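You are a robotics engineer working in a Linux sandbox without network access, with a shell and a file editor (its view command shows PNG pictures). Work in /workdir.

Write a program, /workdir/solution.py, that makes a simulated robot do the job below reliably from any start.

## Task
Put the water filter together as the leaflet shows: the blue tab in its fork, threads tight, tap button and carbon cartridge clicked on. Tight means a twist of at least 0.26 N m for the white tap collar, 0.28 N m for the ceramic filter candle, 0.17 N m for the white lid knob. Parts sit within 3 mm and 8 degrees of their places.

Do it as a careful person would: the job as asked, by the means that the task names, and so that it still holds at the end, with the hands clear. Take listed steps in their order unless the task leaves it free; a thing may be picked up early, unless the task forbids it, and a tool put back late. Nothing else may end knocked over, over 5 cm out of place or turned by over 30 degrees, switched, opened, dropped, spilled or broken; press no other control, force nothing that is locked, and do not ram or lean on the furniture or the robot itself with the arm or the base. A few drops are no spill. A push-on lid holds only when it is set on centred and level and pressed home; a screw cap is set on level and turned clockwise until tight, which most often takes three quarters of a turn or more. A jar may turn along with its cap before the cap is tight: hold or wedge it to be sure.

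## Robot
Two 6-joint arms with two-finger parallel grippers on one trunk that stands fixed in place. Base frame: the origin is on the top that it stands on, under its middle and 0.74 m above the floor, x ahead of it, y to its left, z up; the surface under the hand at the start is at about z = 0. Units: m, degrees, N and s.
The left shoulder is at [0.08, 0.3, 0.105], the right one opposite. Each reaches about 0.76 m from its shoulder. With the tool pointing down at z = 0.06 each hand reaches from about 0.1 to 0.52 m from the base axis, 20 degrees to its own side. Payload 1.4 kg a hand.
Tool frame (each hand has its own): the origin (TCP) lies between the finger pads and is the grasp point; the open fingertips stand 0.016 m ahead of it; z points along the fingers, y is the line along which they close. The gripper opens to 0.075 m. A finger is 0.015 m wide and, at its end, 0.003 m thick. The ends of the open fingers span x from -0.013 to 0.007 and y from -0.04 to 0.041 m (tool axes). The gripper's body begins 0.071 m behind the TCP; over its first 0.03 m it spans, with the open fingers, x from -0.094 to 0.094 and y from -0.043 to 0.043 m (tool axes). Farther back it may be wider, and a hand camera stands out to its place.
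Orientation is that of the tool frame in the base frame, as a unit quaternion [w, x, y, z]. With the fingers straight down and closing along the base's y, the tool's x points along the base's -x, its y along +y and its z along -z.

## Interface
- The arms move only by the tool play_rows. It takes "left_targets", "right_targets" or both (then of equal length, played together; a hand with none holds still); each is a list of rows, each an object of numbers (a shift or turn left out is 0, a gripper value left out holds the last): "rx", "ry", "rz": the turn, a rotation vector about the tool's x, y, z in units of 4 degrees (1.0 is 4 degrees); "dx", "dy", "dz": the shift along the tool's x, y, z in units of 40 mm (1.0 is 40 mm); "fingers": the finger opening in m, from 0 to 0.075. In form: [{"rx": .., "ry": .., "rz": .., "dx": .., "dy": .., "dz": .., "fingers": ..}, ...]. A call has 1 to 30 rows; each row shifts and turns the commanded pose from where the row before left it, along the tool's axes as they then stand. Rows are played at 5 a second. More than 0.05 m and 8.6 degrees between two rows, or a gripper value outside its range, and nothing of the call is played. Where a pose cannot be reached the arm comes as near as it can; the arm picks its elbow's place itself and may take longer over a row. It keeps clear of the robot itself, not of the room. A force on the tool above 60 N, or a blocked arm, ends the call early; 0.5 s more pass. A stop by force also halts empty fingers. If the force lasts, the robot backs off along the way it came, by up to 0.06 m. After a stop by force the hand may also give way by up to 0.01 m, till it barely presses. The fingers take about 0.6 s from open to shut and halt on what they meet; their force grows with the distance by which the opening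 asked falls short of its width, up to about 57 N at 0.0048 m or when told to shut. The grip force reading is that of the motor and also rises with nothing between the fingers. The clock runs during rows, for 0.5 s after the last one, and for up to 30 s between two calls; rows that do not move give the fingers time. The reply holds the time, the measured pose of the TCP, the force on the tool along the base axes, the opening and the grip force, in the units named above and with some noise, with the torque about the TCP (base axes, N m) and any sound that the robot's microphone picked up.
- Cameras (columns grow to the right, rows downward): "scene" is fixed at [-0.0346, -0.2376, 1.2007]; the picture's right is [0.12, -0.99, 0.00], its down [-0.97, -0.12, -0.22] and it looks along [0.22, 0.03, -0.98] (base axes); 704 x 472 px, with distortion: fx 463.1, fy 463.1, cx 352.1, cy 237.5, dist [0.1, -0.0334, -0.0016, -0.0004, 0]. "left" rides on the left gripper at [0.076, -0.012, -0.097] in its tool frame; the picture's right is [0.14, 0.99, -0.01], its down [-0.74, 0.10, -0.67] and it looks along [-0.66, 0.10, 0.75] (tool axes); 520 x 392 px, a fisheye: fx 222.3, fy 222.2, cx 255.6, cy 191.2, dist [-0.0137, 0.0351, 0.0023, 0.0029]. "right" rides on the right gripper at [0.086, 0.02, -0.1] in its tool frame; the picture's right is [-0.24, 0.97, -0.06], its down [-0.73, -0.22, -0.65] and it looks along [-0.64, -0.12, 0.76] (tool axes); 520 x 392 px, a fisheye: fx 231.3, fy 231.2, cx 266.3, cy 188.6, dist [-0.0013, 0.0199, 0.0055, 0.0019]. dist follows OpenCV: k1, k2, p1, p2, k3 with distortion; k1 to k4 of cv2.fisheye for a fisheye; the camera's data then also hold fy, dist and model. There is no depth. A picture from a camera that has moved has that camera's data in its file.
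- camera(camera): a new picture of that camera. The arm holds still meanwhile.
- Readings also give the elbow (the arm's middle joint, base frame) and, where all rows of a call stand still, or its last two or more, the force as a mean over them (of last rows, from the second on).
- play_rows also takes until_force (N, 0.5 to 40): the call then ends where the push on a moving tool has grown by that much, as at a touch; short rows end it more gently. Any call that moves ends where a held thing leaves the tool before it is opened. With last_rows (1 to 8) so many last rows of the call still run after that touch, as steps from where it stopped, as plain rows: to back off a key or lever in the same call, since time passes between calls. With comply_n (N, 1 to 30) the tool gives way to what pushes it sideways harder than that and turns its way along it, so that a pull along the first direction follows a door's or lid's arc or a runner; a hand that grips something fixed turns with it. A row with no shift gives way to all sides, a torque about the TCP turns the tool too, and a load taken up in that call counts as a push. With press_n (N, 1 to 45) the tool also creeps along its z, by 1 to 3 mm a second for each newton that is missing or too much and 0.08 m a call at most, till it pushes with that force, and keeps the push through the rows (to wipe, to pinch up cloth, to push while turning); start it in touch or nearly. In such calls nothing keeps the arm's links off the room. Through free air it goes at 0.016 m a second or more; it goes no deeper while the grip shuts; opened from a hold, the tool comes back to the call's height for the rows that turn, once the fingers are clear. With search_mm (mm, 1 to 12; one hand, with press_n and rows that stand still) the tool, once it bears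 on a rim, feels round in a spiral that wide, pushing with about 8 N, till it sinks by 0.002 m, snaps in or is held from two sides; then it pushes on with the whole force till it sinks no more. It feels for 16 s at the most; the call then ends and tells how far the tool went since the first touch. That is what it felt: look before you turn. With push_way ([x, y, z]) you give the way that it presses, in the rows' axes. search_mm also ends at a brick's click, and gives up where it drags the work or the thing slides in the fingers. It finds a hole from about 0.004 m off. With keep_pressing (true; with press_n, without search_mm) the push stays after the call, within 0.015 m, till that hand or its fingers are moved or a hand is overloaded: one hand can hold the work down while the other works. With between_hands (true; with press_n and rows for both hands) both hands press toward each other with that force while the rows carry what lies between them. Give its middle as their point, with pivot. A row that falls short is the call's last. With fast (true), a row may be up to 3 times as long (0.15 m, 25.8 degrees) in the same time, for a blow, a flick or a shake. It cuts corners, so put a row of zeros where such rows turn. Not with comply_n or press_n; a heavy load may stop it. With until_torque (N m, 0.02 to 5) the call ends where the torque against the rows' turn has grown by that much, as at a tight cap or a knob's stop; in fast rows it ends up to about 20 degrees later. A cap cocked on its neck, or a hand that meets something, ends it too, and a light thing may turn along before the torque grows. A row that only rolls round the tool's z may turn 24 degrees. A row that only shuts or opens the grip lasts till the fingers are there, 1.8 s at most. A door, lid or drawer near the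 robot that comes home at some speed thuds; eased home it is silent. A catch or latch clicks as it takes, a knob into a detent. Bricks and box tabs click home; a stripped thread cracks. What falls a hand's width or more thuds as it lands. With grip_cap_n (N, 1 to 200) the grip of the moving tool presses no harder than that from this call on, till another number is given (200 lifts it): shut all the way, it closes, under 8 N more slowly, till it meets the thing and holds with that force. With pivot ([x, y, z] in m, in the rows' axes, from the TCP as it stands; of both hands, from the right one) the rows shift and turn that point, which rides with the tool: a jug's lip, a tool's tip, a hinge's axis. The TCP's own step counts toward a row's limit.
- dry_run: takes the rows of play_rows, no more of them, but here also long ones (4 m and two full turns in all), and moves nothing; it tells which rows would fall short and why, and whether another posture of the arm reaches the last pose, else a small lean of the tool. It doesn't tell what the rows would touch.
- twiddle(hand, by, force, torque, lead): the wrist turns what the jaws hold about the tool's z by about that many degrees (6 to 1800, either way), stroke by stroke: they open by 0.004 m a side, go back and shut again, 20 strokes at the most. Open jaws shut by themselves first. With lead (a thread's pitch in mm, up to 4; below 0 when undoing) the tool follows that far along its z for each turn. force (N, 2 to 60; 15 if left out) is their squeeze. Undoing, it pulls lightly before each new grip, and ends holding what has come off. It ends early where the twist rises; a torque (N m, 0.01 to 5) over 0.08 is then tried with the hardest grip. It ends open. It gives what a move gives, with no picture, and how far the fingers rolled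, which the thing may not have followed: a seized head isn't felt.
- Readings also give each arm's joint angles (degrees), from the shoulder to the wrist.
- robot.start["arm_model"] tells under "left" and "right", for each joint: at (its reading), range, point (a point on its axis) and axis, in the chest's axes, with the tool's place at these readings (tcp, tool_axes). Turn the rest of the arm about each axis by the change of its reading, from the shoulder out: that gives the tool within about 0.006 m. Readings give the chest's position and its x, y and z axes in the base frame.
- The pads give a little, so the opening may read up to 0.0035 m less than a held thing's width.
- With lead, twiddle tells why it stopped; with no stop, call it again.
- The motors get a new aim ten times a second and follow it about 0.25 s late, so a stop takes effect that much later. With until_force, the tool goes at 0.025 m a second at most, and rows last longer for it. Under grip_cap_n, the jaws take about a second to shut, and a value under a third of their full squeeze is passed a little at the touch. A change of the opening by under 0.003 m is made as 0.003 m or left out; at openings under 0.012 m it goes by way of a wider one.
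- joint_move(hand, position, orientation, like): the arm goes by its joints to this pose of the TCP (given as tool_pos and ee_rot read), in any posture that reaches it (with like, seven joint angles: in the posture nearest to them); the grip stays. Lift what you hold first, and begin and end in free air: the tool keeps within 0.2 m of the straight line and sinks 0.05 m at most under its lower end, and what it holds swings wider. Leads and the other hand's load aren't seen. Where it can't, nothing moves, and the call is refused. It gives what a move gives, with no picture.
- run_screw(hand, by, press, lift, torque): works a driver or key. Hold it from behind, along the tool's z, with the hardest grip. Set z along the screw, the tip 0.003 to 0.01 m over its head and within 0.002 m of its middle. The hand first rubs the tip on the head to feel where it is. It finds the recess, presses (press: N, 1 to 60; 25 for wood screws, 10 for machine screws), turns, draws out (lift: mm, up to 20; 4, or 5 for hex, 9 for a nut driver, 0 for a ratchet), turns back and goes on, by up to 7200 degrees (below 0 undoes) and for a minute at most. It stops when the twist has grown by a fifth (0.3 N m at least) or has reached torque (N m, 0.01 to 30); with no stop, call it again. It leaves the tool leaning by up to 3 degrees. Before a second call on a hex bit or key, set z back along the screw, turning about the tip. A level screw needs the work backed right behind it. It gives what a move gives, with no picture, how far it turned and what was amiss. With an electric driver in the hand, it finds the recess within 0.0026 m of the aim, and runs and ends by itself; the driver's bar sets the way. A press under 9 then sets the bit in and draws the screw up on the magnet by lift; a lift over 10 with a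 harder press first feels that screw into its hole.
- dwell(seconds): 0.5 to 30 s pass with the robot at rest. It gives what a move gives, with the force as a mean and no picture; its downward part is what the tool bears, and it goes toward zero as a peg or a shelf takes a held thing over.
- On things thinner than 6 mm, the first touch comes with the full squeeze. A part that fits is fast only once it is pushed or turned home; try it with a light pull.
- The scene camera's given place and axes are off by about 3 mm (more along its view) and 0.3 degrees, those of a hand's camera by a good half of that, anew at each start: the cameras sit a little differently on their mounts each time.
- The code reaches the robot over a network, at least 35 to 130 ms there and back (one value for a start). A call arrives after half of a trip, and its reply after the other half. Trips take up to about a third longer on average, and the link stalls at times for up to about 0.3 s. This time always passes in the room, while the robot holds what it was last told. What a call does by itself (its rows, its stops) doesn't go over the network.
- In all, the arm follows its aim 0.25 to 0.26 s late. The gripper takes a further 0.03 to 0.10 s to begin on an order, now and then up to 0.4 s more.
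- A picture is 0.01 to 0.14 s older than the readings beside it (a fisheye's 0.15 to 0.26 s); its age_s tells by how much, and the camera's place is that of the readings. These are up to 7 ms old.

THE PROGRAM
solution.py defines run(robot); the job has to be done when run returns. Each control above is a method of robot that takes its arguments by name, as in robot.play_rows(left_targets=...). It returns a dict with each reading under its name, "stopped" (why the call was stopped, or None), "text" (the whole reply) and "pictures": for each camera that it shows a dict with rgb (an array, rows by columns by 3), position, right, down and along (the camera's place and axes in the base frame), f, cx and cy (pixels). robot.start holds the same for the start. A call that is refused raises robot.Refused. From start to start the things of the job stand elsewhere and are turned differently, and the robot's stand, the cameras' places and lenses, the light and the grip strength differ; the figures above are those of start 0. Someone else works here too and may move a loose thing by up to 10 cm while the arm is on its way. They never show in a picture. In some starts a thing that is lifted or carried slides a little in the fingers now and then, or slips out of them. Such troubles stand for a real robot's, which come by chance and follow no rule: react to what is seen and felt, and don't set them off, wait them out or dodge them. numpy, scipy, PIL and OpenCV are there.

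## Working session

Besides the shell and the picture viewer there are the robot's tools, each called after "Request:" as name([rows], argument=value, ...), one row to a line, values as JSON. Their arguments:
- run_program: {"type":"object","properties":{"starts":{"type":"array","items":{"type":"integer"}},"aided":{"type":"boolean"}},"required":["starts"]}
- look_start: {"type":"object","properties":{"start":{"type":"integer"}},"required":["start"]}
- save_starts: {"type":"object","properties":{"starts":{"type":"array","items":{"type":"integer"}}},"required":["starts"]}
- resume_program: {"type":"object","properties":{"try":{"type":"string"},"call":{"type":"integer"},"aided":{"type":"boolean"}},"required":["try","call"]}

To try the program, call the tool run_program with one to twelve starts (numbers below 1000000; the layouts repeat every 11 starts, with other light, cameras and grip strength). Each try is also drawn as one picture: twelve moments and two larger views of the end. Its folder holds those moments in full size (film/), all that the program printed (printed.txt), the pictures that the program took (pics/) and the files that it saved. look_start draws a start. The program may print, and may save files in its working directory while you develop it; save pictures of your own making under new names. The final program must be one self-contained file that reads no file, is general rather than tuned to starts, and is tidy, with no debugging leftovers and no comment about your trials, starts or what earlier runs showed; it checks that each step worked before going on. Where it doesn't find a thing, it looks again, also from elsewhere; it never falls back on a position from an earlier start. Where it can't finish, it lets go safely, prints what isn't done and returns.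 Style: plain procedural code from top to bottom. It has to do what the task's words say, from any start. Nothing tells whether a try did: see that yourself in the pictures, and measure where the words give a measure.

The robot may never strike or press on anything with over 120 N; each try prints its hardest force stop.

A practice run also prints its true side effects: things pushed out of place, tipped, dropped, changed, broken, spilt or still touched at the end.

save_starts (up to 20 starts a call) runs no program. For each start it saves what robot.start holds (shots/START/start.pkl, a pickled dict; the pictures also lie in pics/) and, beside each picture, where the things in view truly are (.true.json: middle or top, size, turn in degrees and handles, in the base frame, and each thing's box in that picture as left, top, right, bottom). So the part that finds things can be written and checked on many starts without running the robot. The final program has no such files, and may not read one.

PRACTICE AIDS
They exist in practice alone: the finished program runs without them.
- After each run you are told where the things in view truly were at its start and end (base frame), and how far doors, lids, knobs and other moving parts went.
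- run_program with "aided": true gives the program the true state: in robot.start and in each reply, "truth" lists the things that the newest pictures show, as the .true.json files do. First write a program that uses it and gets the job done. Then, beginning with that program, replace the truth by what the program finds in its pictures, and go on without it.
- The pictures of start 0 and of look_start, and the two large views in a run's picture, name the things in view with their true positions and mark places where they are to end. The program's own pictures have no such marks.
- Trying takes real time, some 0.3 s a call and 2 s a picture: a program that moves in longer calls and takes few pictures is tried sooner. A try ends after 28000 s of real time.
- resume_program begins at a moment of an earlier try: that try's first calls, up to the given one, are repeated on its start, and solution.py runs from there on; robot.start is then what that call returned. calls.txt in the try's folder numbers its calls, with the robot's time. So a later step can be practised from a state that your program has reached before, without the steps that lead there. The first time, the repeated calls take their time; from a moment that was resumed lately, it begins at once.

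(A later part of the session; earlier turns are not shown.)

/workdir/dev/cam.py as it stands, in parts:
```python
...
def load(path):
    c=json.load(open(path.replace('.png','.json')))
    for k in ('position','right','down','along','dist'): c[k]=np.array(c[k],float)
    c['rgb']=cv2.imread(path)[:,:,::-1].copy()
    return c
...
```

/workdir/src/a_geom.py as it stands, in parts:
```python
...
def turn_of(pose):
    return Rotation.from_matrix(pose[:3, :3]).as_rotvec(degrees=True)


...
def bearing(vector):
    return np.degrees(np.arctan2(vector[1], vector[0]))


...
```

View /workdir/start0/pics/000_scene.png

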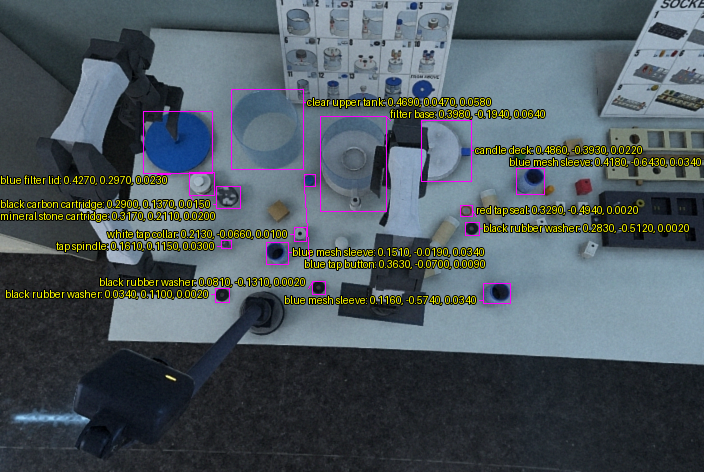

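```bash
cd /workdir && cat dev/bundle.py dev/ba.py dev/sheet.py dev/cam.py dev/proj.py; tail -60 solution.py; ls /tmp/*.pkl; ls runs/006_start1 runs/008_start12; ls runs/008_start12/pics | head
```

```text
exec(open('/workdir/dev/base.py').read());exec(open('/workdir/dev/shapes0.py').read())
from scipy.spatial.transform import Rotation
def tool_from_cam(pic,given): 
    return prepare(pic)['pose']@inv(given)
def scene_edges(v,objs,shapes,grip,T,maxd=0.45):
    out=[]
    for k,(n,P,s) in enumerate(objs):
        d=norm(P[:3,3]-v['pose'][:3,3])
        if d>maxd or apply(inv(v['pose']),P[:3,3])[2]<0.02: continue
        scr=[(grip,T,1.0)]+[(shapes[m],Q,s) for j,(m,Q,s) in enumerate(objs) if j!=k and norm(Q[:3,3]-v['pose'][:3,3])<d+0.05 and m in('base','deck','sleeve','lid','mineral','spindle')]
        p,w,g=visible_edges(v,shapes[n],P,s,scr)
        out.append((k,p,w,g))
    return out
def cam_fit(v,T,objs,shapes,grip,sig=(5,3.0),maxd=0.45):
    E=scene_edges(v,objs,shapes,grip,T,maxd)
    if not E: return None
    p=np.concatenate([apply(objs[k][1],p) for k,p,w,g in E]);w=np.concatenate([w@objs[k][1][:3,:3].T for k,p,w,g in E]);g=np.concatenate([e[3] for e in E])
    err=lambda x: shift(*(x[:3]*sig[0]*MM))@turn(*(x[3:]*sig[1]))
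    x,C,sc=search(v,(p,w,g),lambda x:T@inv(err(x))@inv(T),6,8)
    return err(x),C,sc,len(p)
def crop(v,P,p,w,size=380,margin=8):
    px=project(v,P,p,w)[0];ok=sample(v['valid'],px[None])[0]>0
    if ok.sum()<3: return np.zeros((size,size,3),np.uint8)
    px=px[ok]
    c=(px.max(0)+px.min(0))/2;r=(px.max(0)-px.min(0)).max()/2+margin;z=size/2/r
    M=np.array([[-z,0,z*c[0]+size/2],[0,-z,z*c[1]+size/2]])
    im=cv2.warpAffine(np.clip(v['rgb']*190,0,255).astype(np.uint8),M,(size,size),flags=cv2.INTER_CUBIC)
    for u in px@M[:,:2].T+M[:,2]: cv2.circle(im,tuple(np.round(u*8).astype(int).tolist()),9,(255,0,0),-1,cv2.LINE_AA,3)
    return im
exec(open('/workdir/dev/bundle.py').read());exec(open('/workdir/dev/par.py').read())
import copy
def edge_sets(v,T,name,P,par,objs,shapes,grip,s=1.0):
    eye=apply(inv(P),v['pose'][:3,3])/MM/s;sp=3.5*norm(eye)/v['f']
    p,w,g=outline(shapes[name],eye,sp)
    pv,_,_=visible_edges(v,shapes[name],P,s,grip)
    from scipy.spatial import cKDTree
    if len(pv)<5: return None
    idx=cKDTree(p*MM*s).query(pv)[1]
    return eye,sp,idx,p[idx]*MM*s,w[idx],g[idx]
def adjust(views,objs,PAR,fixed,iters,reaches,maxd=0.36,prior=2.0):
    keys=[(n,k) for n in PAR for k in PAR[n] if (n,k) not in fixed];ki={k:i for i,k in enumerate(keys)};N=len(keys)+3*len(objs)
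    acc=np.zeros(N);grip=gripper_shape(.075)
    sig=np.r_[np.full(len(keys),prior),np.concatenate([[o[3],o[3],o[4]] for o in objs])]
    for it in range(iters):
        reach=reaches[min(it,len(reaches)-1)]
        shapes={n:build(n,PAR[n]) for n in PAR}
        pert={(n,k):build(n,{**PAR[n],k:PAR[n][k]+0.01}) for n,k in keys}
        H=np.diag(1/sig**2);b=np.r_[np.zeros(len(keys)),-(acc/sig**2)[len(keys):]];back=[]
        for w in views:
            v=prepare(w['pic']);T=w['T'];v['pose']=T@w['m'];Js=[];Jc=[];O=[];W=[]
            mine=[(k,o) for k,o in enumerate(objs) if o[5] in(None,w['base'])]
            for k,o in mine:
                n,P=o[:2];d=norm(P[:3,3]-v['pose'][:3,3])
                if d>maxd or apply(inv(v['pose']),P[:3,3])[2]<0.02: continue
                scr=[(grip,T,1.0)]+[(shapes[q[0]],q[1],1.0) for j,q in mine if j!=k and norm(q[1][:3,3]-v['pose'][:3,3])<d+0.02 and q[0] in('base','sleeve','spindle')]
                r=edge_sets(v,T,n,P,PAR,objs,shapes,scr)
                if r is None: continue
                eye,sp,idx,p,wy,g=r
                px,nr=project(v,P,p,wy);off,cl=edge_offsets(v,px,nr,reach)
                J=np.zeros((len(p),N));tot=len(outline(shapes[n],eye,sp)[0])
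                for kk in PAR[n]:
                    if (n,kk) in ki:
                        p2=outline(pert[n,kk],eye,sp)[0]
                        if len(p2)==tot:
                            dd=p2[idx]*MM-p
                            if np.abs(dd).max()<1e-4: J[:,ki[n,kk]]=((project(v,P,p+dd,wy)[0]-px)*nr).sum(1)*100
                J[:,len(keys)+3*k:len(keys)+3*k+3]=np.einsum('ni,nik->nk',nr,pixel_slopes(v,lambda x:shift(x[0]*MM,x[1]*MM)@shift(*P[:3,3])@turn(z=x[2])@shift(*-P[:3,3])@P,np.zeros(3),p))
                Jc.append(np.einsum('ni,nik->nk',nr,pixel_slopes(v,lambda x:T@inv(shift(*(x[:3]*MM))@turn(*x[3:]))@inv(T)@P,np.zeros(6),p)))
                Js.append(J);O.append(off);W.append(cl*g/(1+(off/(0.4*reach))**2)**2/.7**2)
            if not Js: continue
            J,Jc,O,W=map(np.concatenate,(Js,Jc,O,W))
            A=np.linalg.inv(Jc.T@(Jc*W[:,None])+np.eye(6)*.1);B=J.T@(Jc*W[:,None]);c=Jc.T@(W*O)
            H+=J.T@(J*W[:,None])-B@A@B.T;b+=J.T@(W*O)-B@A@c;back.append((w,A,B,c));w['C']=A;w['q_']=W.sum()/len(W)*.49
        dx=np.linalg.solve(H,b);acc+=dx
        for (n,k),d in zip(keys,dx): PAR[n][k]=round(float(PAR[n][k]+d),3)
        for k,o in enumerate(objs):
            x=dx[len(keys)+3*k:][:3];P=o[1];o[1]=shift(x[0]*MM,x[1]*MM)@shift(*P[:3,3])@turn(z=x[2])@shift(*-P[:3,3])@P
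        for w,A,B,c in back:
            x=A@(c-B.T@dx);w['T']=w['T']@shift(*(x[:3]*MM))@turn(*x[3:])
        print(it,np.abs(dx).max().round(2),np.mean([w['q_'] for w,*_ in back]).round(3),flush=True)
    for n in PAR: print(n,{k:round(x,1) for k,x in PAR[n].items()})
    print(acc[len(keys):].reshape(-1,3).round(1).tolist())
def show(views,objs,PAR,picks,path,cols=4,size=390):
    shapes={n:build(n,PAR[n]) for n in PAR};grip=gripper_shape(.075);ims=[]
    for i,n in picks:
        w=views[i];v=prepare(w['pic']);v['pose']=w['T']@w['m'];part=None
        if isinstance(n,tuple): n,part=n
        o=min([o for o in objs if o[0]==n and o[5] in (None,w['base'])],key=lambda o:norm(o[1][:3,3]-w['T'][:3,3]))
        p,wy,g=visible_edges(v,shapes[n] if part is None else shapes[n][part],o[1],1.0,[(grip,w['T'],1.0)],pitch=2.5)
        ims.append(crop(v,o[1],p,wy,size))
    sheet(ims,picks,path,cols)
import sys,pickle,numpy as np,cv2
def sheet(ims,tags,path,cols=3,scale=1.0):
    ims=[cv2.resize(i,None,fx=scale,fy=scale,interpolation=cv2.INTER_CUBIC) for i in ims]
    h=max(i.shape[0] for i in ims);w=max(i.shape[1] for i in ims)
    W=np.zeros((h*((len(ims)+cols-1)//cols),w*cols,3),np.uint8)
    for k,(i,t) in enumerate(zip(ims,tags)):
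        i=np.ascontiguousarray(i);cv2.putText(i,str(t),(3,14),0,0.5,(255,255,0),1)
        W[k//cols*h:k//cols*h+i.shape[0],k%cols*w:k%cols*w+i.shape[1]]=i
    cv2.imwrite(path,W[:,:,::-1])
def bright(im):
    return np.clip(im*(235/np.percentile(im,99.5)),0,255).astype(np.uint8)
import numpy as np, cv2, json
def load(path):
    c=json.load(open(path.replace('.png','.json')))
    for k in ('position','right','down','along','dist'): c[k]=np.array(c[k],float)
    c['rgb']=cv2.imread(path)[:,:,::-1].copy()
    return c
def camR(c): return np.array([c['right'],c['down'],c['along']]).T
def lens(c,X):
    X=np.asarray(X,float);k=c['dist']
    if c['model']=='fisheye':
        r=np.hypot(X[...,0],X[...,1])+1e-12;t=np.arctan2(r,X[...,2]);t2=t*t
        s=t*(1+t2*(k[0]+t2*(k[1]+t2*(k[2]+t2*k[3]))))/r
        x,y=X[...,0]*s,X[...,1]*s
    else:
        a,b=X[...,0]/X[...,2],X[...,1]/X[...,2];r2=a*a+b*b
        s=1+r2*(k[0]+r2*(k[1]+r2*k[4]))
        x=a*s+2*k[2]*a*b+k[3]*(r2+2*a*a);y=b*s+k[2]*(r2+2*b*b)+2*k[3]*a*b
    return np.stack([c['f']*x+c['cx'],c['fy']*y+c['cy']],-1)
def proj(c,P): return lens(c,(np.asarray(P,float)-c['position'])@camR(c))
def warp(c,P):
    m=proj(c,P).astype(np.float32)
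    return cv2.remap(c['rgb'],m[...,0],m[...,1],cv2.INTER_CUBIC)
import numpy as np, cv2, pickle, json
def ray(cam, uv):
    uv=np.asarray(uv,float).reshape(-1,1,2)
    K=np.array([[cam['f'],0,cam['cx']],[0,cam['fy'],cam['cy']],[0,0,1]])
    if cam['model']=='fisheye': n=cv2.fisheye.undistortPoints(uv,K,np.array(cam['dist'],float)).reshape(-1,2)
    else: n=cv2.undistortPoints(uv,K,np.array(cam['dist'],float)).reshape(-1,2)
    R=np.array([cam['right'],cam['down'],cam['along']]).T
    d=np.c_[n,np.ones(len(n))]@R.T
    return d/np.linalg.norm(d,axis=1,keepdims=True)
def hit(cam,uv,z):
    d=ray(cam,uv);p=np.array(cam['position'])
    return p+d*((z-p[2])/d[:,2])[:,None]
            if r['stopped'] or 'out of reach' in r['text']:
                print('STOP',r['stopped'],r['text'].split('chest axes')[1][50:]);s.p,s.R=pose(r,s.h);return r
        s.p,s.R=p,R
        return r
    def go(s,p1,R1=None,step=0.03,f=None,**kw):
        p1=np.array(p1,float);R1=s.R if R1 is None else R1
        rv=Rot.from_matrix(s.R.T@R1).as_rotvec()
        n=int(max(1,np.ceil(np.linalg.norm(p1-s.p)/step),np.ceil(np.degrees(np.linalg.norm(rv))/7)))
        poses=[(s.p+(p1-s.p)*t,s.R@Rot.from_rotvec(rv*t).as_matrix()) for t in np.arange(1,n+1)/n]
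        m=min(margin(ik(s.h,*x)) for x in poses)
        if m<0: print('unreachable on the way',m,p1);return None
        return s.play(poses,f=f,**kw)
    def goj(s,p1,R1,f=None):
        q0=ik(s.h,s.p,s.R);q1=ik(s.h,np.array(p1,float),R1)
        if margin(q1)<0: print('unreachable',q1,p1);return None
        n=1
        while True:
            poses=[fk(s.h,q0+(q1-q0)*t) for t in np.arange(0,n+1)/n]
            if all(np.linalg.norm(a[0]-b[0])<0.04 and Rot.from_matrix(a[1].T@b[1]).magnitude()<0.13 for a,b in zip(poses,poses[1:])):break
            n+=1
        return s.play(poses[1:],f=f)
import json,pickle
def run(robot):
    log=[]
    def shot(h,tag):
        d=robot.dwell(seconds=0.5)
        r=robot.camera(camera=h);d['pictures']=r['pictures'];d['truth']=r['truth'];d['tag']=tag;d['cmd']=(A.p,A.R);log.append(d)
    rng=np.random.default_rng(1)
    c=np.array([0.375,-0.074,0])
    for h in ('right','left'):
      A=Arm(robot,h,robot.start);s=SIDE[h]
      A.goj([0.35,0.3*s,0.22],rot('y',-35)@DOWN)
      if h=='right':
        # small moves over the tap
        az=np.degrees(np.arctan2(-0.08-0.3*s,0.27-0.06))
        R=rot('z',20)@rot('y',-15)@DOWN;p=np.array([0.27,-0.075,0.16])
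        A.goj(p+[0,0,0.02],R);A.go(p,R);shot(h,'small0')
        for ax in range(3):
            for d in (0.003,0.010,0.007,0.004,0,-0.01,-0.007,0):
                A.go(p+np.eye(3)[ax]*d,R);shot(h,f'small{ax} {d}')
      n=0
      while n<(26 if h=='right' else 22):
        az=rng.uniform(-80,80)+(35 if h=='right' else -45);t=rng.uniform(0,55)
        R=rot('z',az)@rot('y',-t)@DOWN@rot('z',rng.uniform(-20,20))
        p=c+rot('z',az)@[-0.14*(1-t/70)*rng.uniform(0,1)+0.03*t/55,rng.uniform(-.05,.05),rng.uniform(0.165,0.22)]
        if margin(ik(h,p,R))<3: continue
        q0=ik(h,A.p,A.R);q1=ik(h,p,R)
        if min(fk(h,q0+(q1-q0)*u)[0][2] for u in np.linspace(0,1,10))<0.155: continue
        A.goj(p,R);shot(h,'orbit');n+=1
      A.goj([0.35,0.2*s,0.25],rot('y',-45)@DOWN)
      if h=='left':
        for az,t,b in [(-30,0,-.04),(-20,20,0.01),(-90,20,0.01),(-110,0,-.03),(-50,35,.04)]:
            R=rot('z',az)@rot('y',-t)@DOWN;p=np.array([0.17,0.01,0.10])+rot('z',az)@[b,0,0]
            if A.goj(p,R): shot(h,'knob')
        A.goj([0.3,0.2*s,0.22],rot('y',-35)@DOWN)
        for az,t,b in [(0,0,-.04),(40,20,0.01),(-20,20,0.01),(70,20,-.03),(30,45,.03),(0,45,-.02)]:
            R=rot('z',az)@rot('y',-t)@DOWN;p=np.array([0.494,0.345,0.085])+rot('z',az)@[b,0,0]
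            if A.goj(p,R): shot(h,'deck')
      A.goj([0.3,0.45*s,0.25],rot('y',-45)@DOWN)
    pickle.dump((robot.start,log),open('log.pkl','wb'))
/tmp/sv.pkl
/tmp/sv2.pkl
/tmp/sv3.pkl
runs/006_start1:
calls.txt
film
film.png
log.pkl
pics
printed.txt
solution.py

runs/008_start12:
calls.txt
film
film.png
log.pkl
pics
printed.txt
solution.py
000_left.json
000_left.png
000_right.json
000_right.png
000_scene.json
000_scene.png
006_right.json
006_right.png
009_right.json
009_right.png
```

```bash
cd /workdir && python3 -c "
import json
for s in (0,1):
    t=json.load(open(f'shots/{s}/pics/000_scene.true.json'))
    t=t if isinstance(t,list) else t.get('things',t)
    for x in t: print(x)
    print()
"; ls shots/0 shots/0/pics
```

```text
{'name': 'filter base', 'centre': [0.398, -0.194, 0.064], 'size': [0.191, 0.226, 0.129], 'yaw': -82.0, 'tilt': 0, 'foot_top_z': [0.0, 0.129], 'box': [320, 116, 386, 211]}
{'name': 'red tap seal', 'centre': [0.329, -0.494, 0.002], 'size': [0.03, 0.03, 0.005], 'yaw': -167.0, 'tilt': 0, 'foot_top_z': [0.0, 0.005], 'box': [460, 205, 472, 216]}
{'name': 'tap spindle', 'centre': [0.161, 0.115, 0.03], 'size': [0.019, 0.019, 0.061], 'yaw': 110.0, 'tilt': 0, 'foot_top_z': [0.0, 0.061], 'box': [221, 240, 231, 248]}
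{'name': 'mineral stone cartridge', 'centre': [0.317, 0.211, 0.02], 'size': [0.054, 0.054, 0.04], 'yaw': -126.0, 'tilt': 0, 'foot_top_z': [0.0, 0.04], 'box': [189, 172, 214, 195]}
{'name': 'candle deck', 'centre': [0.486, -0.393, 0.022], 'size': [0.198, 0.174, 0.045], 'yaw': -86.0, 'tilt': 0, 'foot_top_z': [0.0, 0.045], 'box': [421, 120, 471, 181]}
{'name': 'black rubber washer', 'centre': [0.283, -0.512, 0.002], 'size': [0.034, 0.034, 0.005], 'yaw': -174.0, 'tilt': 0, 'foot_top_z': [0.0, 0.005], 'box': [465, 222, 479, 235]}
{'name': 'blue mesh sleeve', 'centre': [0.151, -0.019, 0.034], 'size': [0.046, 0.046, 0.069], 'yaw': -142.0, 'tilt': 0, 'foot_top_z': [0.0, 0.069], 'box': [266, 242, 288, 264]}
{'name': 'black rubber washer', 'centre': [0.081, -0.131, 0.002], 'size': [0.034, 0.034, 0.005], 'yaw': 48.0, 'tilt': 0, 'foot_top_z': [0.0, 0.005], 'box': [312, 281, 325, 294]}
{'name': 'blue mesh sleeve', 'centre': [0.116, -0.574, 0.034], 'size': [0.046, 0.046, 0.069], 'yaw': -171.0, 'tilt': 0, 'foot_top_z': [0.0, 0.069], 'box': [483, 283, 510, 303]}
{'name': 'black rubber washer', 'centre': [0.034, 0.11, 0.002], 'size': [0.034, 0.034, 0.005], 'yaw': 176.0, 'tilt': 0, 'foot_top_z': [0.0, 0.005], 'box': [215, 288, 229, 302]}
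{'name': 'blue mesh sleeve', 'centre': [0.418, -0.643, 0.034], 'size': [0.046, 0.046, 0.069], 'yaw': -134.0, 'tilt': 0, 'foot_top_z': [0.0, 0.069], 'box': [516, 168, 544, 194]}
{'name': 'clear upper tank', 'centre': [0.469, 0.047, 0.058], 'size': [0.168, 0.168, 0.116], 'yaw': 0.0, 'tilt': 0, 'foot_top_z': [0.0, 0.116], 'box': [231, 89, 303, 169]}
{'name': 'blue filter lid', 'centre': [0.427, 0.297, 0.023], 'size': [0.174, 0.174, 0.047], 'yaw': 59.0, 'tilt': 0, 'foot_top_z': [0.0, 0.047], 'box': [143, 111, 212, 173]}
{'name': 'white tap collar', 'centre': [0.213, -0.066, 0.01], 'size': [0.031, 0.031, 0.02], 'yaw': -69.0, 'tilt': 0, 'foot_top_z': [0.0, 0.02], 'box': [294, 227, 306, 241]}
{'name': 'blue tap button', 'centre': [0.363, -0.07, 0.009], 'size': [0.027, 0.027, 0.018], 'yaw': -110.0, 'tilt': 0, 'foot_top_z': [0.0, 0.018], 'box': [304, 174, 315, 186]}
{'name': 'black carbon cartridge', 'centre': [0.29, 0.137, 0.015], 'size': [0.054, 0.054, 0.029], 'yaw': 42.0, 'tilt': 0, 'foot_top_z': [0.0, 0.029], 'box': [216, 186, 240, 208]}

{'name': 'filter base', 'centre': [0.375, -0.085, 0.055], 'size': [0.191, 0.226, 0.129], 'yaw': -92.0, 'tilt': 0, 'foot_top_z': [-0.009, 0.12], 'box': [281, 178, 364, 278]}
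{'name': 'red tap seal', 'centre': [0.402, -0.522, -0.007], 'size': [0.03, 0.03, 0.005], 'yaw': -153.0, 'tilt': 0, 'foot_top_z': [-0.009, -0.004], 'box': [487, 180, 499, 192]}
{'name': 'tap spindle', 'centre': [0.152, 0.049, 0.021], 'size': [0.019, 0.019, 0.061], 'yaw': 112.0, 'tilt': 0, 'foot_top_z': [-0.009, 0.051], 'box': [288, 333, 296, 343]}
{'name': 'mineral stone cartridge', 'centre': [0.315, 0.079, 0.011], 'size': [0.055, 0.055, 0.04], 'yaw': -59.0, 'tilt': 0, 'foot_top_z': [-0.009, 0.03], 'box': [252, 263, 277, 289]}
{'name': 'candle deck', 'centre': [0.494, 0.333, 0.013], 'size': [0.198, 0.174, 0.045], 'yaw': -74.0, 'tilt': 0, 'foot_top_z': [-0.009, 0.036], 'box': [128, 212, 184, 273]}
{'name': 'black rubber washer', 'centre': [0.318, -0.426, -0.007], 'size': [0.034, 0.034, 0.005], 'yaw': -156.0, 'tilt': 0, 'foot_top_z': [-0.009, -0.004]}
{'name': 'blue mesh sleeve', 'centre': [0.539, 0.001, 0.025], 'size': [0.046, 0.046, 0.069], 'yaw': -160.0, 'tilt': 0, 'foot_top_z': [-0.009, 0.06], 'box': [264, 167, 286, 197]}
{'name': 'black rubber washer', 'centre': [0.121, 0.121, -0.007], 'size': [0.034, 0.034, 0.005], 'yaw': 76.0, 'tilt': 0, 'foot_top_z': [-0.009, -0.004], 'box': [257, 355, 273, 370]}
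{'name': 'blue mesh sleeve', 'centre': [0.228, -0.465, 0.025], 'size': [0.046, 0.046, 0.069], 'yaw': 158.0, 'tilt': 0, 'foot_top_z': [-0.009, 0.06], 'box': [485, 236, 510, 264]}
{'name': 'black rubber washer', 'centre': [0.189, -0.243, -0.007], 'size': [0.034, 0.034, 0.005], 'yaw': 2.0, 'tilt': 0, 'foot_top_z': [-0.009, -0.004], 'box': [403, 285, 417, 300]}
{'name': 'blue mesh sleeve', 'centre': [0.496, -0.498, 0.025], 'size': [0.046, 0.046, 0.069], 'yaw': 3.0, 'tilt': 0, 'foot_top_z': [-0.009, 0.06], 'box': [462, 135, 485, 164]}
{'name': 'clear upper tank', 'centre': [0.477, 0.133, 0.049], 'size': [0.168, 0.168, 0.116], 'yaw': -70.0, 'tilt': 0, 'foot_top_z': [-0.009, 0.107], 'box': [182, 170, 264, 255]}
{'name': 'blue filter lid', 'centre': [0.481, -0.332, 0.014], 'size': [0.174, 0.174, 0.047], 'yaw': -141.0, 'tilt': 0, 'foot_top_z': [-0.009, 0.038], 'box': [376, 159, 429, 207]}
{'name': 'white tap collar', 'centre': [0.118, 0.215, 0.001], 'size': [0.031, 0.031, 0.02], 'yaw': 51.0, 'tilt': 0, 'foot_top_z': [-0.009, 0.011], 'box': [215, 366, 231, 382]}
{'name': 'blue tap button', 'centre': [0.26, 0.262, 0.0], 'size': [0.027, 0.027, 0.018], 'yaw': -105.0, 'tilt': 0, 'foot_top_z': [-0.009, 0.008], 'box': [185, 313, 199, 326]}
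{'name': 'black carbon cartridge', 'centre': [0.263, 0.35, 0.005], 'size': [0.055, 0.055, 0.029], 'yaw': 139.0, 'tilt': 0, 'foot_top_z': [-0.009, 0.02], 'box': [156, 317, 166, 339]}

shots/0:
pics
start.pkl

shots/0/pics:
000_left.json
000_left.png
000_left.true.json
000_right.json
000_right.png
000_right.true.json
000_scene.json
000_scene.png
000_scene.true.json
```

```bash
cd /workdir && ls -la pics | head -40; ls /tmp/*.png | head -50; ls runs/005_start6 runs/005_start6/pics runs/004_start6/pics runs/003_start6/pics| head -80
```

```text
total 8
drwxr-xr-x 2 agent agent 4096 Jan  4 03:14 .
drwxr-xr-x 8 agent agent 4096 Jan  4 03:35 ..
/tmp/lf0.png
/tmp/lf1.png
/tmp/lf10.png
/tmp/lf11.png
/tmp/lf12.png
/tmp/lf13.png
/tmp/lf14.png
/tmp/lf15.png
/tmp/lf16.png
/tmp/lf17.png
/tmp/lf2.png
/tmp/lf3.png
/tmp/lf4.png
/tmp/lf5.png
/tmp/lf6.png
/tmp/lf7.png
/tmp/lf8.png
/tmp/lf9.png
/tmp/m.png
/tmp/m0.png
/tmp/m1.png
/tmp/m2.png
/tmp/m3.png
runs/003_start6/pics:
000_left.json
000_left.png
000_right.json
000_right.png
000_scene.json
000_scene.png
005_right.json
005_right.png
008_right.json
008_right.png
012_right.json
012_right.png
015_right.json
015_right.png
018_right.json
018_right.png
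022_right.json
022_right.png

runs/004_start6/pics:
000_left.json
000_left.png
000_right.json
000_right.png
000_scene.json
000_scene.png
005_right.json
005_right.png
008_right.json
008_right.png
011_right.json
011_right.png

runs/005_start6:
calls.txt
film
film.png
pics
printed.txt
solution.py

runs/005_start6/pics:
000_left.json
000_left.png
000_right.json
000_right.png
000_scene.json
000_scene.png
005_right.json
005_right.png
008_right.json
008_right.png
011_right.json
011_right.png
015_right.json
015_right.png
018_right.json
018_right.png
022_right.json
022_right.png
025_right.json
025_right.png
029_right.json
029_right.png
032_right.json
032_right.png
040_left.json
040_left.png
043_left.json
043_left.png
046_left.json
046_left.png
050_left.json
050_left.png
053_left.json
053_left.png
057_left.json
057_left.png
060_left.json
```

```bash
cd /workdir && python3 -c "
import cv2,glob
for f in sorted(glob.glob('/tmp/lf*.png')): print(f,cv2.imread(f).shape)
"; ls -lat /tmp/*.png | head -30
```

```text
/tmp/lf0.png (1080, 1500, 3)
/tmp/lf1.png (1080, 1500, 3)
/tmp/lf10.png (1080, 1500, 3)
/tmp/lf11.png (1080, 1500, 3)
/tmp/lf12.png (1080, 1500, 3)
/tmp/lf13.png (1080, 1500, 3)
/tmp/lf14.png (1080, 1500, 3)
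/tmp/lf15.png (1080, 1500, 3)
/tmp/lf16.png (1080, 1500, 3)
/tmp/lf17.png (1080, 1500, 3)
/tmp/lf2.png (1080, 1500, 3)
/tmp/lf3.png (1080, 1500, 3)
/tmp/lf4.png (1080, 1500, 3)
/tmp/lf5.png (1080, 1500, 3)
/tmp/lf6.png (1080, 1500, 3)
/tmp/lf7.png (1080, 1500, 3)
/tmp/lf8.png (1080, 1500, 3)
/tmp/lf9.png (1080, 1500, 3)
-rw-r--r-- 1 agent agent 1985634 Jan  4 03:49 /tmp/m0.png
-rw-r--r-- 1 agent agent 2209191 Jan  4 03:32 /tmp/m3.png
-rw-r--r-- 1 agent agent 3195293 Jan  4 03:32 /tmp/m2.png
-rw-r--r-- 1 agent agent 3585054 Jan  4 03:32 /tmp/m1.png
-rw-r--r-- 1 agent agent 1156669 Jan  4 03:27 /tmp/lf17.png
-rw-r--r-- 1 agent agent 1175253 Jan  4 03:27 /tmp/lf16.png
-rw-r--r-- 1 agent agent 1066381 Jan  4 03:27 /tmp/lf15.png
-rw-r--r-- 1 agent agent  803053 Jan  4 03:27 /tmp/lf14.png
-rw-r--r-- 1 agent agent  917155 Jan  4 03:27 /tmp/lf13.png
-rw-r--r-- 1 agent agent  830566 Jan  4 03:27 /tmp/lf12.png
-rw-r--r-- 1 agent agent  478367 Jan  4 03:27 /tmp/lf11.png
-rw-r--r-- 1 agent agent  517725 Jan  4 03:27 /tmp/lf10.png
-rw-r--r-- 1 agent agent  431686 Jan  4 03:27 /tmp/lf9.png
-rw-r--r-- 1 agent agent 1122933 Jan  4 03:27 /tmp/lf8.png
-rw-r--r-- 1 agent agent 1138113 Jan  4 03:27 /tmp/lf7.png
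-rw-r--r-- 1 agent agent 1049517 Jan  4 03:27 /tmp/lf6.png
-rw-r--r-- 1 agent agent  763289 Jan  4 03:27 /tmp/lf5.png
-rw-r--r-- 1 agent agent  844844 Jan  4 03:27 /tmp/lf4.png
-rw-r--r-- 1 agent agent  793637 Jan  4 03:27 /tmp/lf3.png
-rw-r--r-- 1 agent agent  409649 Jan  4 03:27 /tmp/lf2.png
-rw-r--r-- 1 agent agent  450585 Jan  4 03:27 /tmp/lf1.png
-rw-r--r-- 1 agent agent  373920 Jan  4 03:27 /tmp/lf0.png
-rw-r--r-- 1 agent agent 1847252 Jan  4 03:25 /tmp/m.png
```

View /tmp/lf3.png

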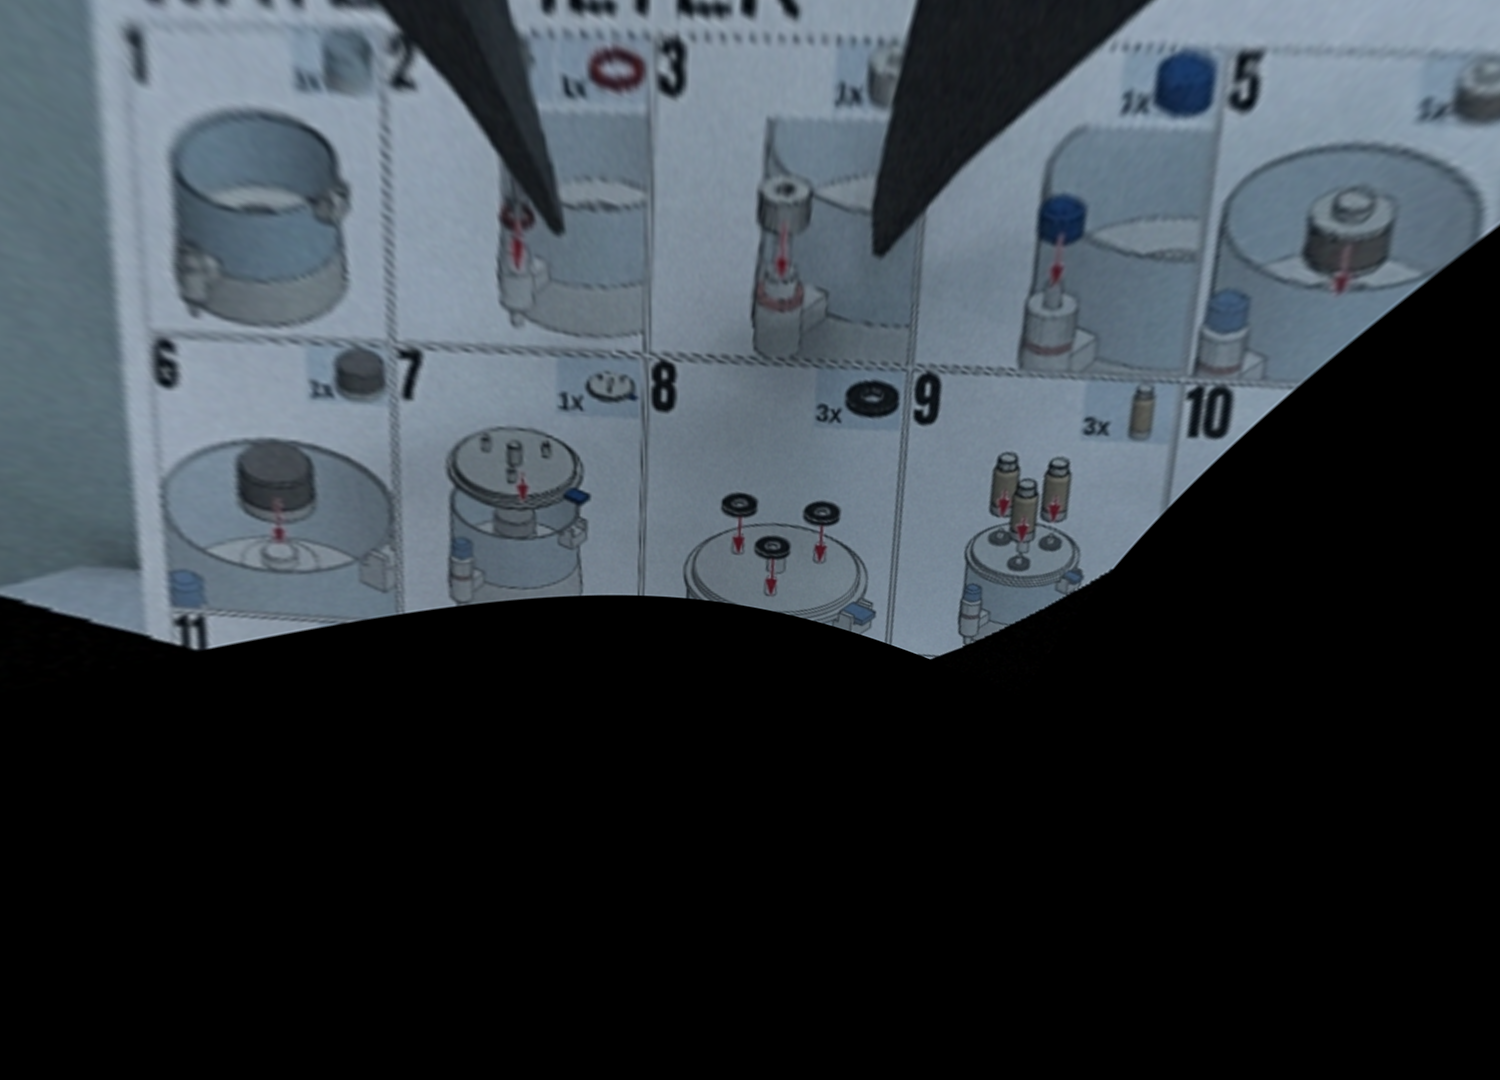

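View /tmp/m0.png

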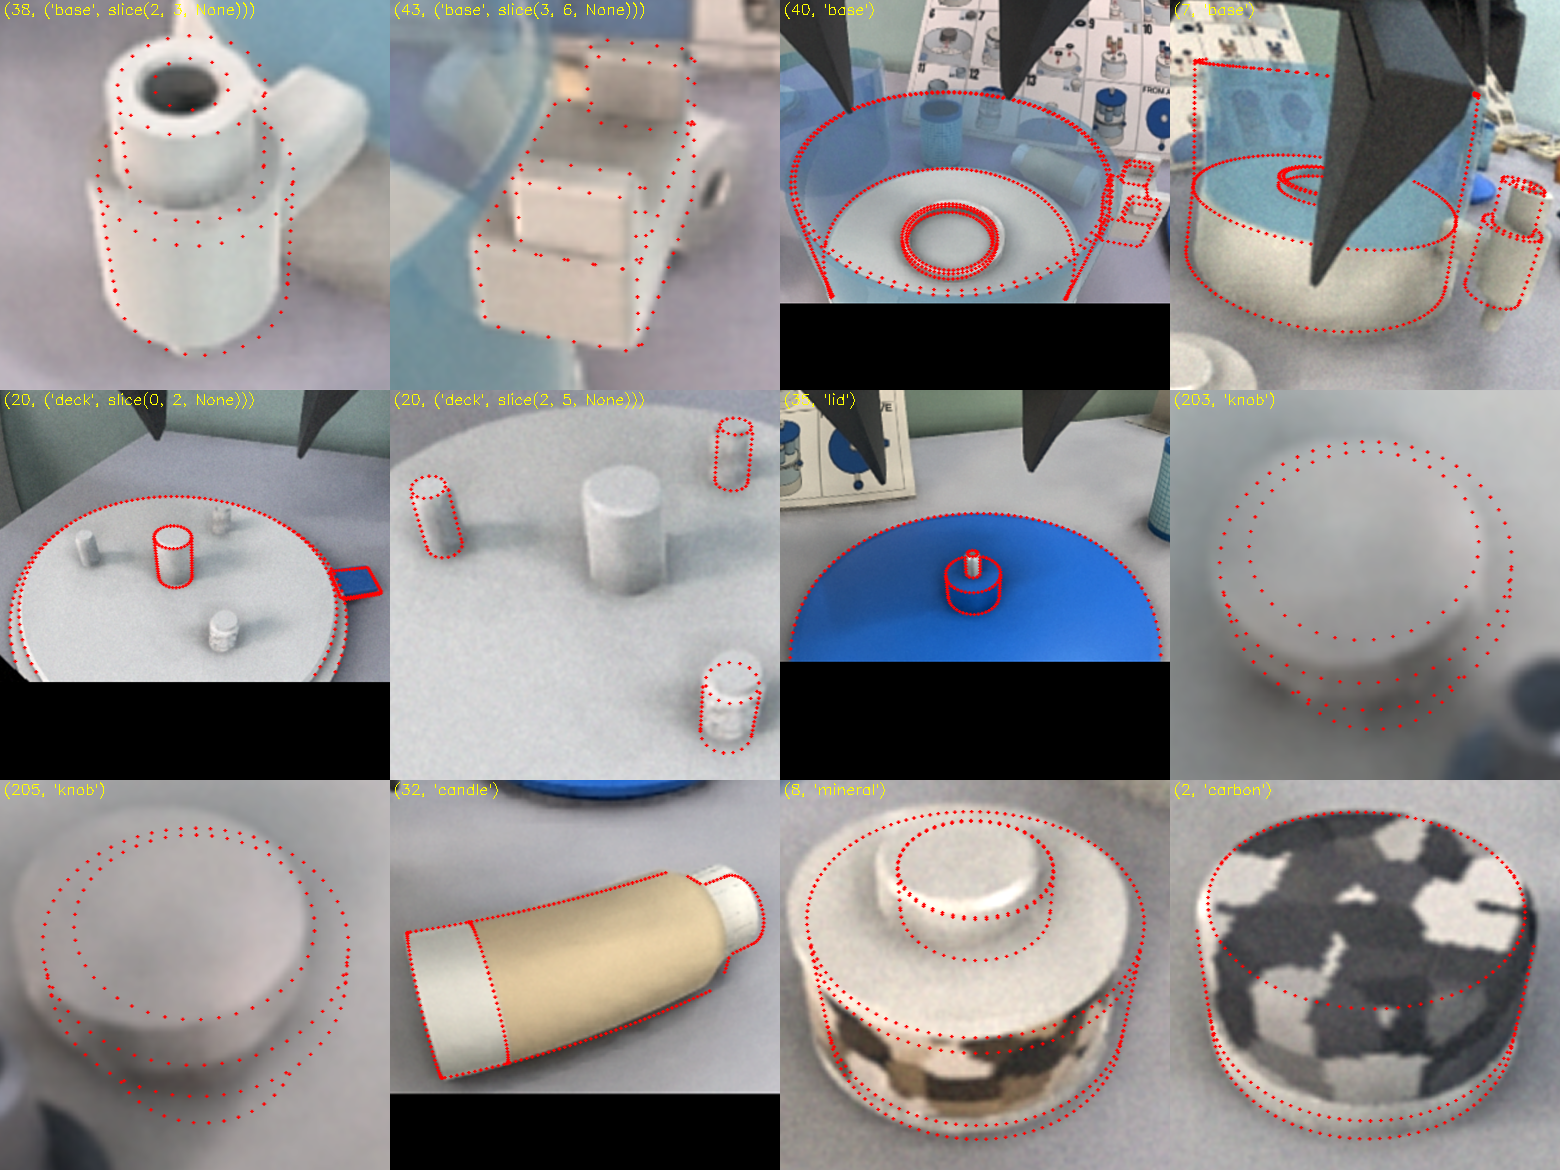

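```bash
cd /workdir && cat > /tmp/t1.py <<'EOF'
exec(open('/workdir/dev/ba.py').read())
import kin
views,objs,PAR=pickle.load(open('/tmp/sv3.pkl','rb'))
print(len(views),views[50].keys())
for o in objs: print(o[0],o[1][:3,3].round(4),round(bearing(o[1][:3,0]),1),o[3:])
for i,w in enumerate(views):
    if str(w['tag']).startswith('small') :
        E=w['T']@inv(w['T0']);dp=(w['T'][:3,3]-w['T0'][:3,3])*1000
        c=w['cmd'];Tc=np.eye(4);Tc[:3,:3]=c[1];Tc[:3,3]=c[0]
        print(i,w['run'],w['tag'].ljust(14),'read-cmd',((w['T0'][:3,3]-c[0])*1000).round(1),turn_of(w['T0']@inv(Tc)).round(1),'true-read',dp.round(1),turn_of(E).round(2),round(w.get('q_',0),2),np.round(w['F'],1))
EOF
python3 /tmp/t1.py
```

```text
212 dict_keys(['h', 'pic', 'T0', 'T', 'm', 'run', 'tag', 'base', 'q', 'cmd', 'F', 'M', 'C', 'q_'])
base [ 0.4034 -0.076  -0.009 ] -91.8 [2.0, 0.5, 0]
seal [ 0.4012 -0.5229 -0.009 ] -153.0 [0.35, 0.5, None]
spindle [ 0.1518  0.049  -0.009 ] 112.0 [0.35, 0.5, None]
mineral [ 0.3148  0.0796 -0.009 ] -59.0 [0.35, 0.5, None]
deck [ 0.4893  0.344  -0.009 ] -74.1 [2.0, 0.5, None]
washer [ 0.3179 -0.4261 -0.009 ] -156.0 [0.35, 0.5, None]
sleeve [ 0.539   0.0015 -0.009 ] -160.0 [0.35, 0.5, None]
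washer [ 0.1208  0.1207 -0.009 ] 76.0 [0.35, 0.5, None]
sleeve [ 0.2278 -0.4648 -0.009 ] 158.0 [0.35, 0.5, None]
washer [ 0.1897 -0.2414 -0.009 ] 2.0 [0.35, 0.5, None]
sleeve [ 0.4975 -0.4992 -0.009 ] 3.0 [0.35, 0.5, None]
tank [ 0.4768  0.1325 -0.009 ] -70.0 [0.35, 0.5, None]
lid [ 0.4814 -0.3324 -0.009 ] -141.0 [0.35, 0.5, None]
collar [ 0.1182  0.2154 -0.009 ] 51.0 [0.35, 0.5, None]
button [ 0.2598  0.2627 -0.009 ] -105.0 [0.35, 0.5, None]
carbon [ 0.2628  0.3502 -0.009 ] 139.0 [0.35, 0.5, None]
base [ 0.3264 -0.0967 -0.009 ] -90.1 [2.0, 0.5, 1]
knob [ 0.1764  0.0166 -0.009 ] 0.0 [5.0, 0.1, None]
candle [ 0.2594 -0.2499  0.01  ] -74.2 [5.0, 5, None]
candle [ 0.1433 -0.3601  0.01  ] -77.6 [5.0, 5, None]
44 12 small0         read-cmd [-0.4  0.  -0.7] [0.  0.1 0.2] true-read [ 2.  -7.7 -4.8] [-2.54  1.95  0.94] 0.4 [0.2 1.  1. ]
45 12 small0 0.003   read-cmd [-1.1 -0.6 -0.6] [-0.1  0.   0.1] true-read [ 1.  -6.2 -4. ] [-2.75  1.88  0.76] 0.36 [-1.5 -0.1  0. ]
46 12 small0 0.01    read-cmd [-0.7 -1.1 -0.7] [-0.2 -0.1  0.1] true-read [ 0.1 -4.6 -1.5] [-2.56  2.14  0.15] 0.3 [-1.7 -1.8 -1.8]
47 12 small0 0.007   read-cmd [-0.2 -0.9 -1. ] [-0.3 -0.   0.2] true-read [ 3.7 -8.3 -4.6] [-2.41  2.17  0.94] 0.36 [2.1 0.9 0.6]
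48 12 small0 0.004   read-cmd [-0.5 -1.1 -1.3] [-0.3  0.1  0.3] true-read [ 1.3 -9.6 -3.6] [-2.36  1.71  0.66] 0.33 [1.2 0.3 1.2]
49 12 small0 0       read-cmd [-0.1  0.  -0.2] [-0.1  0.   0.3] true-read [ 2.4 -8.8 -5.2] [-2.29  1.72  0.83] 0.38 [1.3 0.3 1. ]
50 12 small0 -0.01   read-cmd [-0.4  0.2 -0.5] [-0.1  0.   0.3] true-read [ 1.8 -9.3 -4.3] [-2.55  1.88  0.56] 0.38 [0.4 1.5 1.9]
51 12 small0 -0.007  read-cmd [-1.2  0.7 -0.6] [-0.1  0.   0.2] true-read [ 0.6 -8.5 -4.1] [-2.59  1.84  0.73] 0.37 [-0.8 -1.5 -1.1]
52 12 small0 0       read-cmd [-0.4 -0.6 -0.6] [-0.2 -0.1  0.1] true-read [ 1.3 -8.2 -4.4] [-2.46  1.83  0.95] 0.37 [-1.  -2.  -2.5]
53 12 small1 0.003   read-cmd [ 0.5  0.3 -0.5] [-0.1 -0.2  0.2] true-read [ 1.9 -9.8 -3.7] [-2.44  1.72  0.68] 0.32 [-0.5 -0.8 -1.1]
54 12 small1 0.01    read-cmd [ 0.2  0.3 -0.4] [-0.  -0.1  0.4] true-read [ 2.1 -9.3 -4.2] [-2.65  1.89  0.48] 0.32 [-0.8 -1.1 -1. ]
55 12 small1 0.007   read-cmd [ 0.2  0.7 -0.5] [-0.1 -0.1  0.2] true-read [ 0.8 -4.7 -2.4] [-2.59  2.22  0.19] 0.32 [1.  1.4 1.1]
56 12 small1 0.004   read-cmd [ 0.   0.1 -0.9] [-0.2  0.   0.1] true-read [ 1.7 -7.5 -5. ] [-2.55  1.8   1.07] 0.38 [0.3 1.5 1.6]
57 12 small1 0       read-cmd [ 0.3  0.5 -1. ] [-0.3  0.   0.1] true-read [ 1.6 -7.6 -5. ] [-2.53  1.81  1.14] 0.39 [ 0.4  1.5 -0.5]
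58 12 small1 -0.01   read-cmd [ 0.1  0.7 -0.6] [-0.3 -0.1  0.1] true-read [ 0.8 -8.5 -3.6] [-2.6   2.06  0.82] 0.36 [0.4 1.1 0.3]
59 12 small1 -0.007  read-cmd [ 0.1 -0.9 -0.6] [-0.3 -0.1  0.2] true-read [ 1.8 -8.8 -4.6] [-2.23  1.68  0.97] 0.39 [-0.9 -1.  -2.6]
60 12 small1 0       read-cmd [-0.8  0.1 -0.5] [-0.1 -0.1  0.3] true-read [ 2.7 -8.3 -4.6] [-2.64  1.84  0.86] 0.39 [-1.1 -1.4 -1.1]
61 12 small2 0.003   read-cmd [-0.7  0.3 -0.4] [ 0.  -0.1  0.3] true-read [ 1.8 -9.7 -4. ] [-2.41  1.68  0.59] 0.34 [-0.3 -1.8 -0.6]
62 12 small2 0.01    read-cmd [-0.5  0.3 -0.8] [ 0.  -0.1  0.3] true-read [ 2.5 -8.4 -4.6] [-2.63  1.79  0.75] 0.39 [-1.7 -1.  -1.4]
63 12 small2 0.007   read-cmd [-1.4 -0.2 -1. ] [-0.1  0.   0.3] true-read [ 1.7 -9.  -4.1] [-2.48  1.73  0.7 ] 0.35 [1.2 0.6 0.3]
64 12 small2 0.004   read-cmd [-0.8  0.1  0.1] [-0.1  0.   0.3] true-read [ 1.9 -7.9 -4.2] [-2.65  1.74  0.75] 0.37 [ 0.4 -0.5  0.1]
65 12 small2 0       read-cmd [-0.4  0.3 -0.3] [-0.1 -0.1  0.3] true-read [ 1.3 -9.2 -3.5] [-2.4   1.99  0.5 ] 0.32 [-0.3  0.1  0.5]
66 12 small2 -0.01   read-cmd [-0.9 -0.5 -1.2] [-0.2  0.1  0.2] true-read [ 1.3 -8.8 -4. ] [-2.6   1.94  0.7 ] 0.34 [1.5 1.4 0.9]
67 12 small2 -0.007  read-cmd [-0.4  0.3 -1.1] [-0.1 -0.1  0.2] true-read [ 2.2 -8.3 -5. ] [-2.4   1.8   1.02] 0.38 [-1.2 -0.7 -0.7]
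68 12 small2 0       read-cmd [-0.2  0.  -1.2] [ 0.  -0.1  0.2] true-read [ 1.7 -8.4 -4.7] [-2.41  1.72  0.9 ] 0.38 [-1.3 -1.1 -0.6]
128 23 small0         read-cmd [0.4 0.  1.4] [ 0.  -0.1  0.2] true-read [ 2.2 -7.7 -4. ] [-3.03  1.93  0.78] 0.37 [ 0.2 -0.3  1.3]
129 23 small0 0.003   read-cmd [-1.2 -1.   1.3] [ 0.   0.1 -0. ] true-read [ 1.8 -7.2 -3.8] [-2.99  1.74  0.92] 0.38 [-0.2 -1.  -0.4]
130 23 small0 0.01    read-cmd [ 0.4 -0.1  0.7] [-0.  -0.3 -0.1] true-read [ 2.2 -7.4 -3.6] [-2.85  1.95  0.87] 0.36 [-1.6 -0.7 -0.3]
131 23 small0 0.007   read-cmd [ 0.6 -0.3  0.5] [-0.1 -0.2  0.1] true-read [ 3.2 -8.4 -3.9] [-2.9   1.92  0.55] 0.35 [ 1.   0.6 -0.1]
132 23 small0 0.004   read-cmd [-0.1 -0.4 -0.1] [-0.1 -0.1  0.2] true-read [ 2.9 -8.2 -4. ] [-3.02  1.83  0.57] 0.37 [1.5 0.4 0.2]
133 23 small0 0       read-cmd [-0.7 -0.2 -0.1] [ 0.  -0.1  0.2] true-read [ 3.  -8.1 -3.9] [-2.99  1.91  0.63] 0.37 [1.6 0.  1.1]
134 23 small0 -0.01   read-cmd [-0.9 -0.1  0.1] [0.1 0.1 0.2] true-read [ 3.  -8.4 -4. ] [-3.14  1.8   0.65] 0.39 [1.8 0.7 0.6]
135 23 small0 -0.007  read-cmd [-2.2 -0.2  0. ] [0.1 0.1 0. ] true-read [ 1.9 -7.5 -3.7] [-3.13  1.74  0.88] 0.4 [-0.7 -0.8 -1.6]
136 23 small0 0       read-cmd [-1.  -0.8 -0.2] [-0.  -0.2 -0.1] true-read [ 1.8 -7.2 -3.6] [-3.05  1.85  0.94] 0.38 [-1.1 -0.9 -1.1]
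137 23 small1 0.003   read-cmd [-0.3 -0.4  0.3] [ 0.  -0.2  0.2] true-read [ 3.  -8.5 -4. ] [-3.08  1.74  0.55] 0.37 [-0.9 -1.3 -0.5]
138 23 small1 0.01    read-cmd [0.  0.6 0.2] [ 0.3 -0.1  0.2] true-read [ 3.4 -8.2 -4. ] [-3.23  1.68  0.54] 0.36 [-1.2 -1.7 -1. ]
139 23 small1 0.007   read-cmd [-0.3  0.6 -0.6] [ 0. -0. -0.] true-read [ 1.9 -7.1 -4. ] [-3.14  1.79  0.87] 0.37 [-0.3  1.2 -0.5]
140 23 small1 0.004   read-cmd [ 0.5  0.5 -0.4] [ 0. -0. -0.] true-read [ 2.9 -7.6 -3. ] [-2.92  2.16  0.76] 0.36 [0.4 1.2 0.5]
141 23 small1 0       read-cmd [ 0.2  0.2 -0.5] [-0.1 -0.1 -0. ] true-read [ 2.  -7.2 -3.9] [-3.12  1.76  0.8 ] 0.37 [-0.3  1.5  0.8]
142 23 small1 -0.01   read-cmd [ 0.7 -0.2  0.4] [-0.2 -0.2 -0. ] true-read [ 1.6 -7.2 -4.1] [-3.03  1.84  0.85] 0.37 [0.9 2.  0.8]
143 23 small1 -0.007  read-cmd [ 0.3 -1.   0.4] [-0.2 -0.2  0.1] true-read [ 2.8 -8.3 -3.9] [-2.95  1.85  0.65] 0.37 [-0.1  0.6 -0.3]
144 23 small1 0       read-cmd [-1.1 -0.9 -0.7] [0.  0.1 0.2] true-read [ 2.7 -8.5 -3.9] [-2.97  1.72  0.57] 0.38 [-0.1 -0.6 -0.8]
145 23 small2 0.003   read-cmd [-0.2 -0.3 -0.7] [ 0.2 -0.1  0.1] true-read [ 2.4 -8.4 -3.8] [-2.98  1.74  0.73] 0.38 [-1.  -0.8 -1. ]
146 23 small2 0.01    read-cmd [ 0.1 -0.6 -0.3] [ 0.2 -0.3  0.1] true-read [ 2.4 -7.7 -3.9] [-3.06  1.86  0.69] 0.37 [-0.9 -0.5 -1.1]
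147 23 small2 0.007   read-cmd [ 0.  -0.8  0. ] [ 0.  -0.1  0.1] true-read [ 2.3 -7.9 -3.7] [-2.96  1.8   0.68] 0.38 [0.9 1.1 0.7]
148 23 small2 0.004   read-cmd [-0.6 -1.1 -0.2] [-0.1 -0.1  0.1] true-read [ 2.5 -7.8 -3.9] [-3.01  1.91  0.74] 0.39 [0.7 0.5 0.8]
149 23 small2 0       read-cmd [ 0.  -0.7 -0.2] [ 0.  -0.1  0.1] true-read [ 2.4 -7.7 -3.9] [-3.07  1.88  0.73] 0.37 [1.1 1.8 0.3]
150 23 small2 -0.01   read-cmd [-0.8 -1.2 -0.5] [-0.1 -0.1  0.1] true-read [ 2.5 -8.3 -3.9] [-2.92  1.96  0.73] 0.36 [0.9 1.4 0.9]
151 23 small2 -0.007  read-cmd [-0.2 -0.6 -0.2] [ 0.2 -0.1  0.1] true-read [ 2.5 -8.  -3.9] [-3.07  1.82  0.66] 0.37 [-0.3 -0.8 -1.4]
152 23 small2 0       read-cmd [-0.2 -0.1  0.1] [ 0.2 -0.1  0.1] true-read [ 2.6 -8.2 -3.8] [-3.06  1.76  0.7 ] 0.37 [-0.9 -1.8 -1.3]
```

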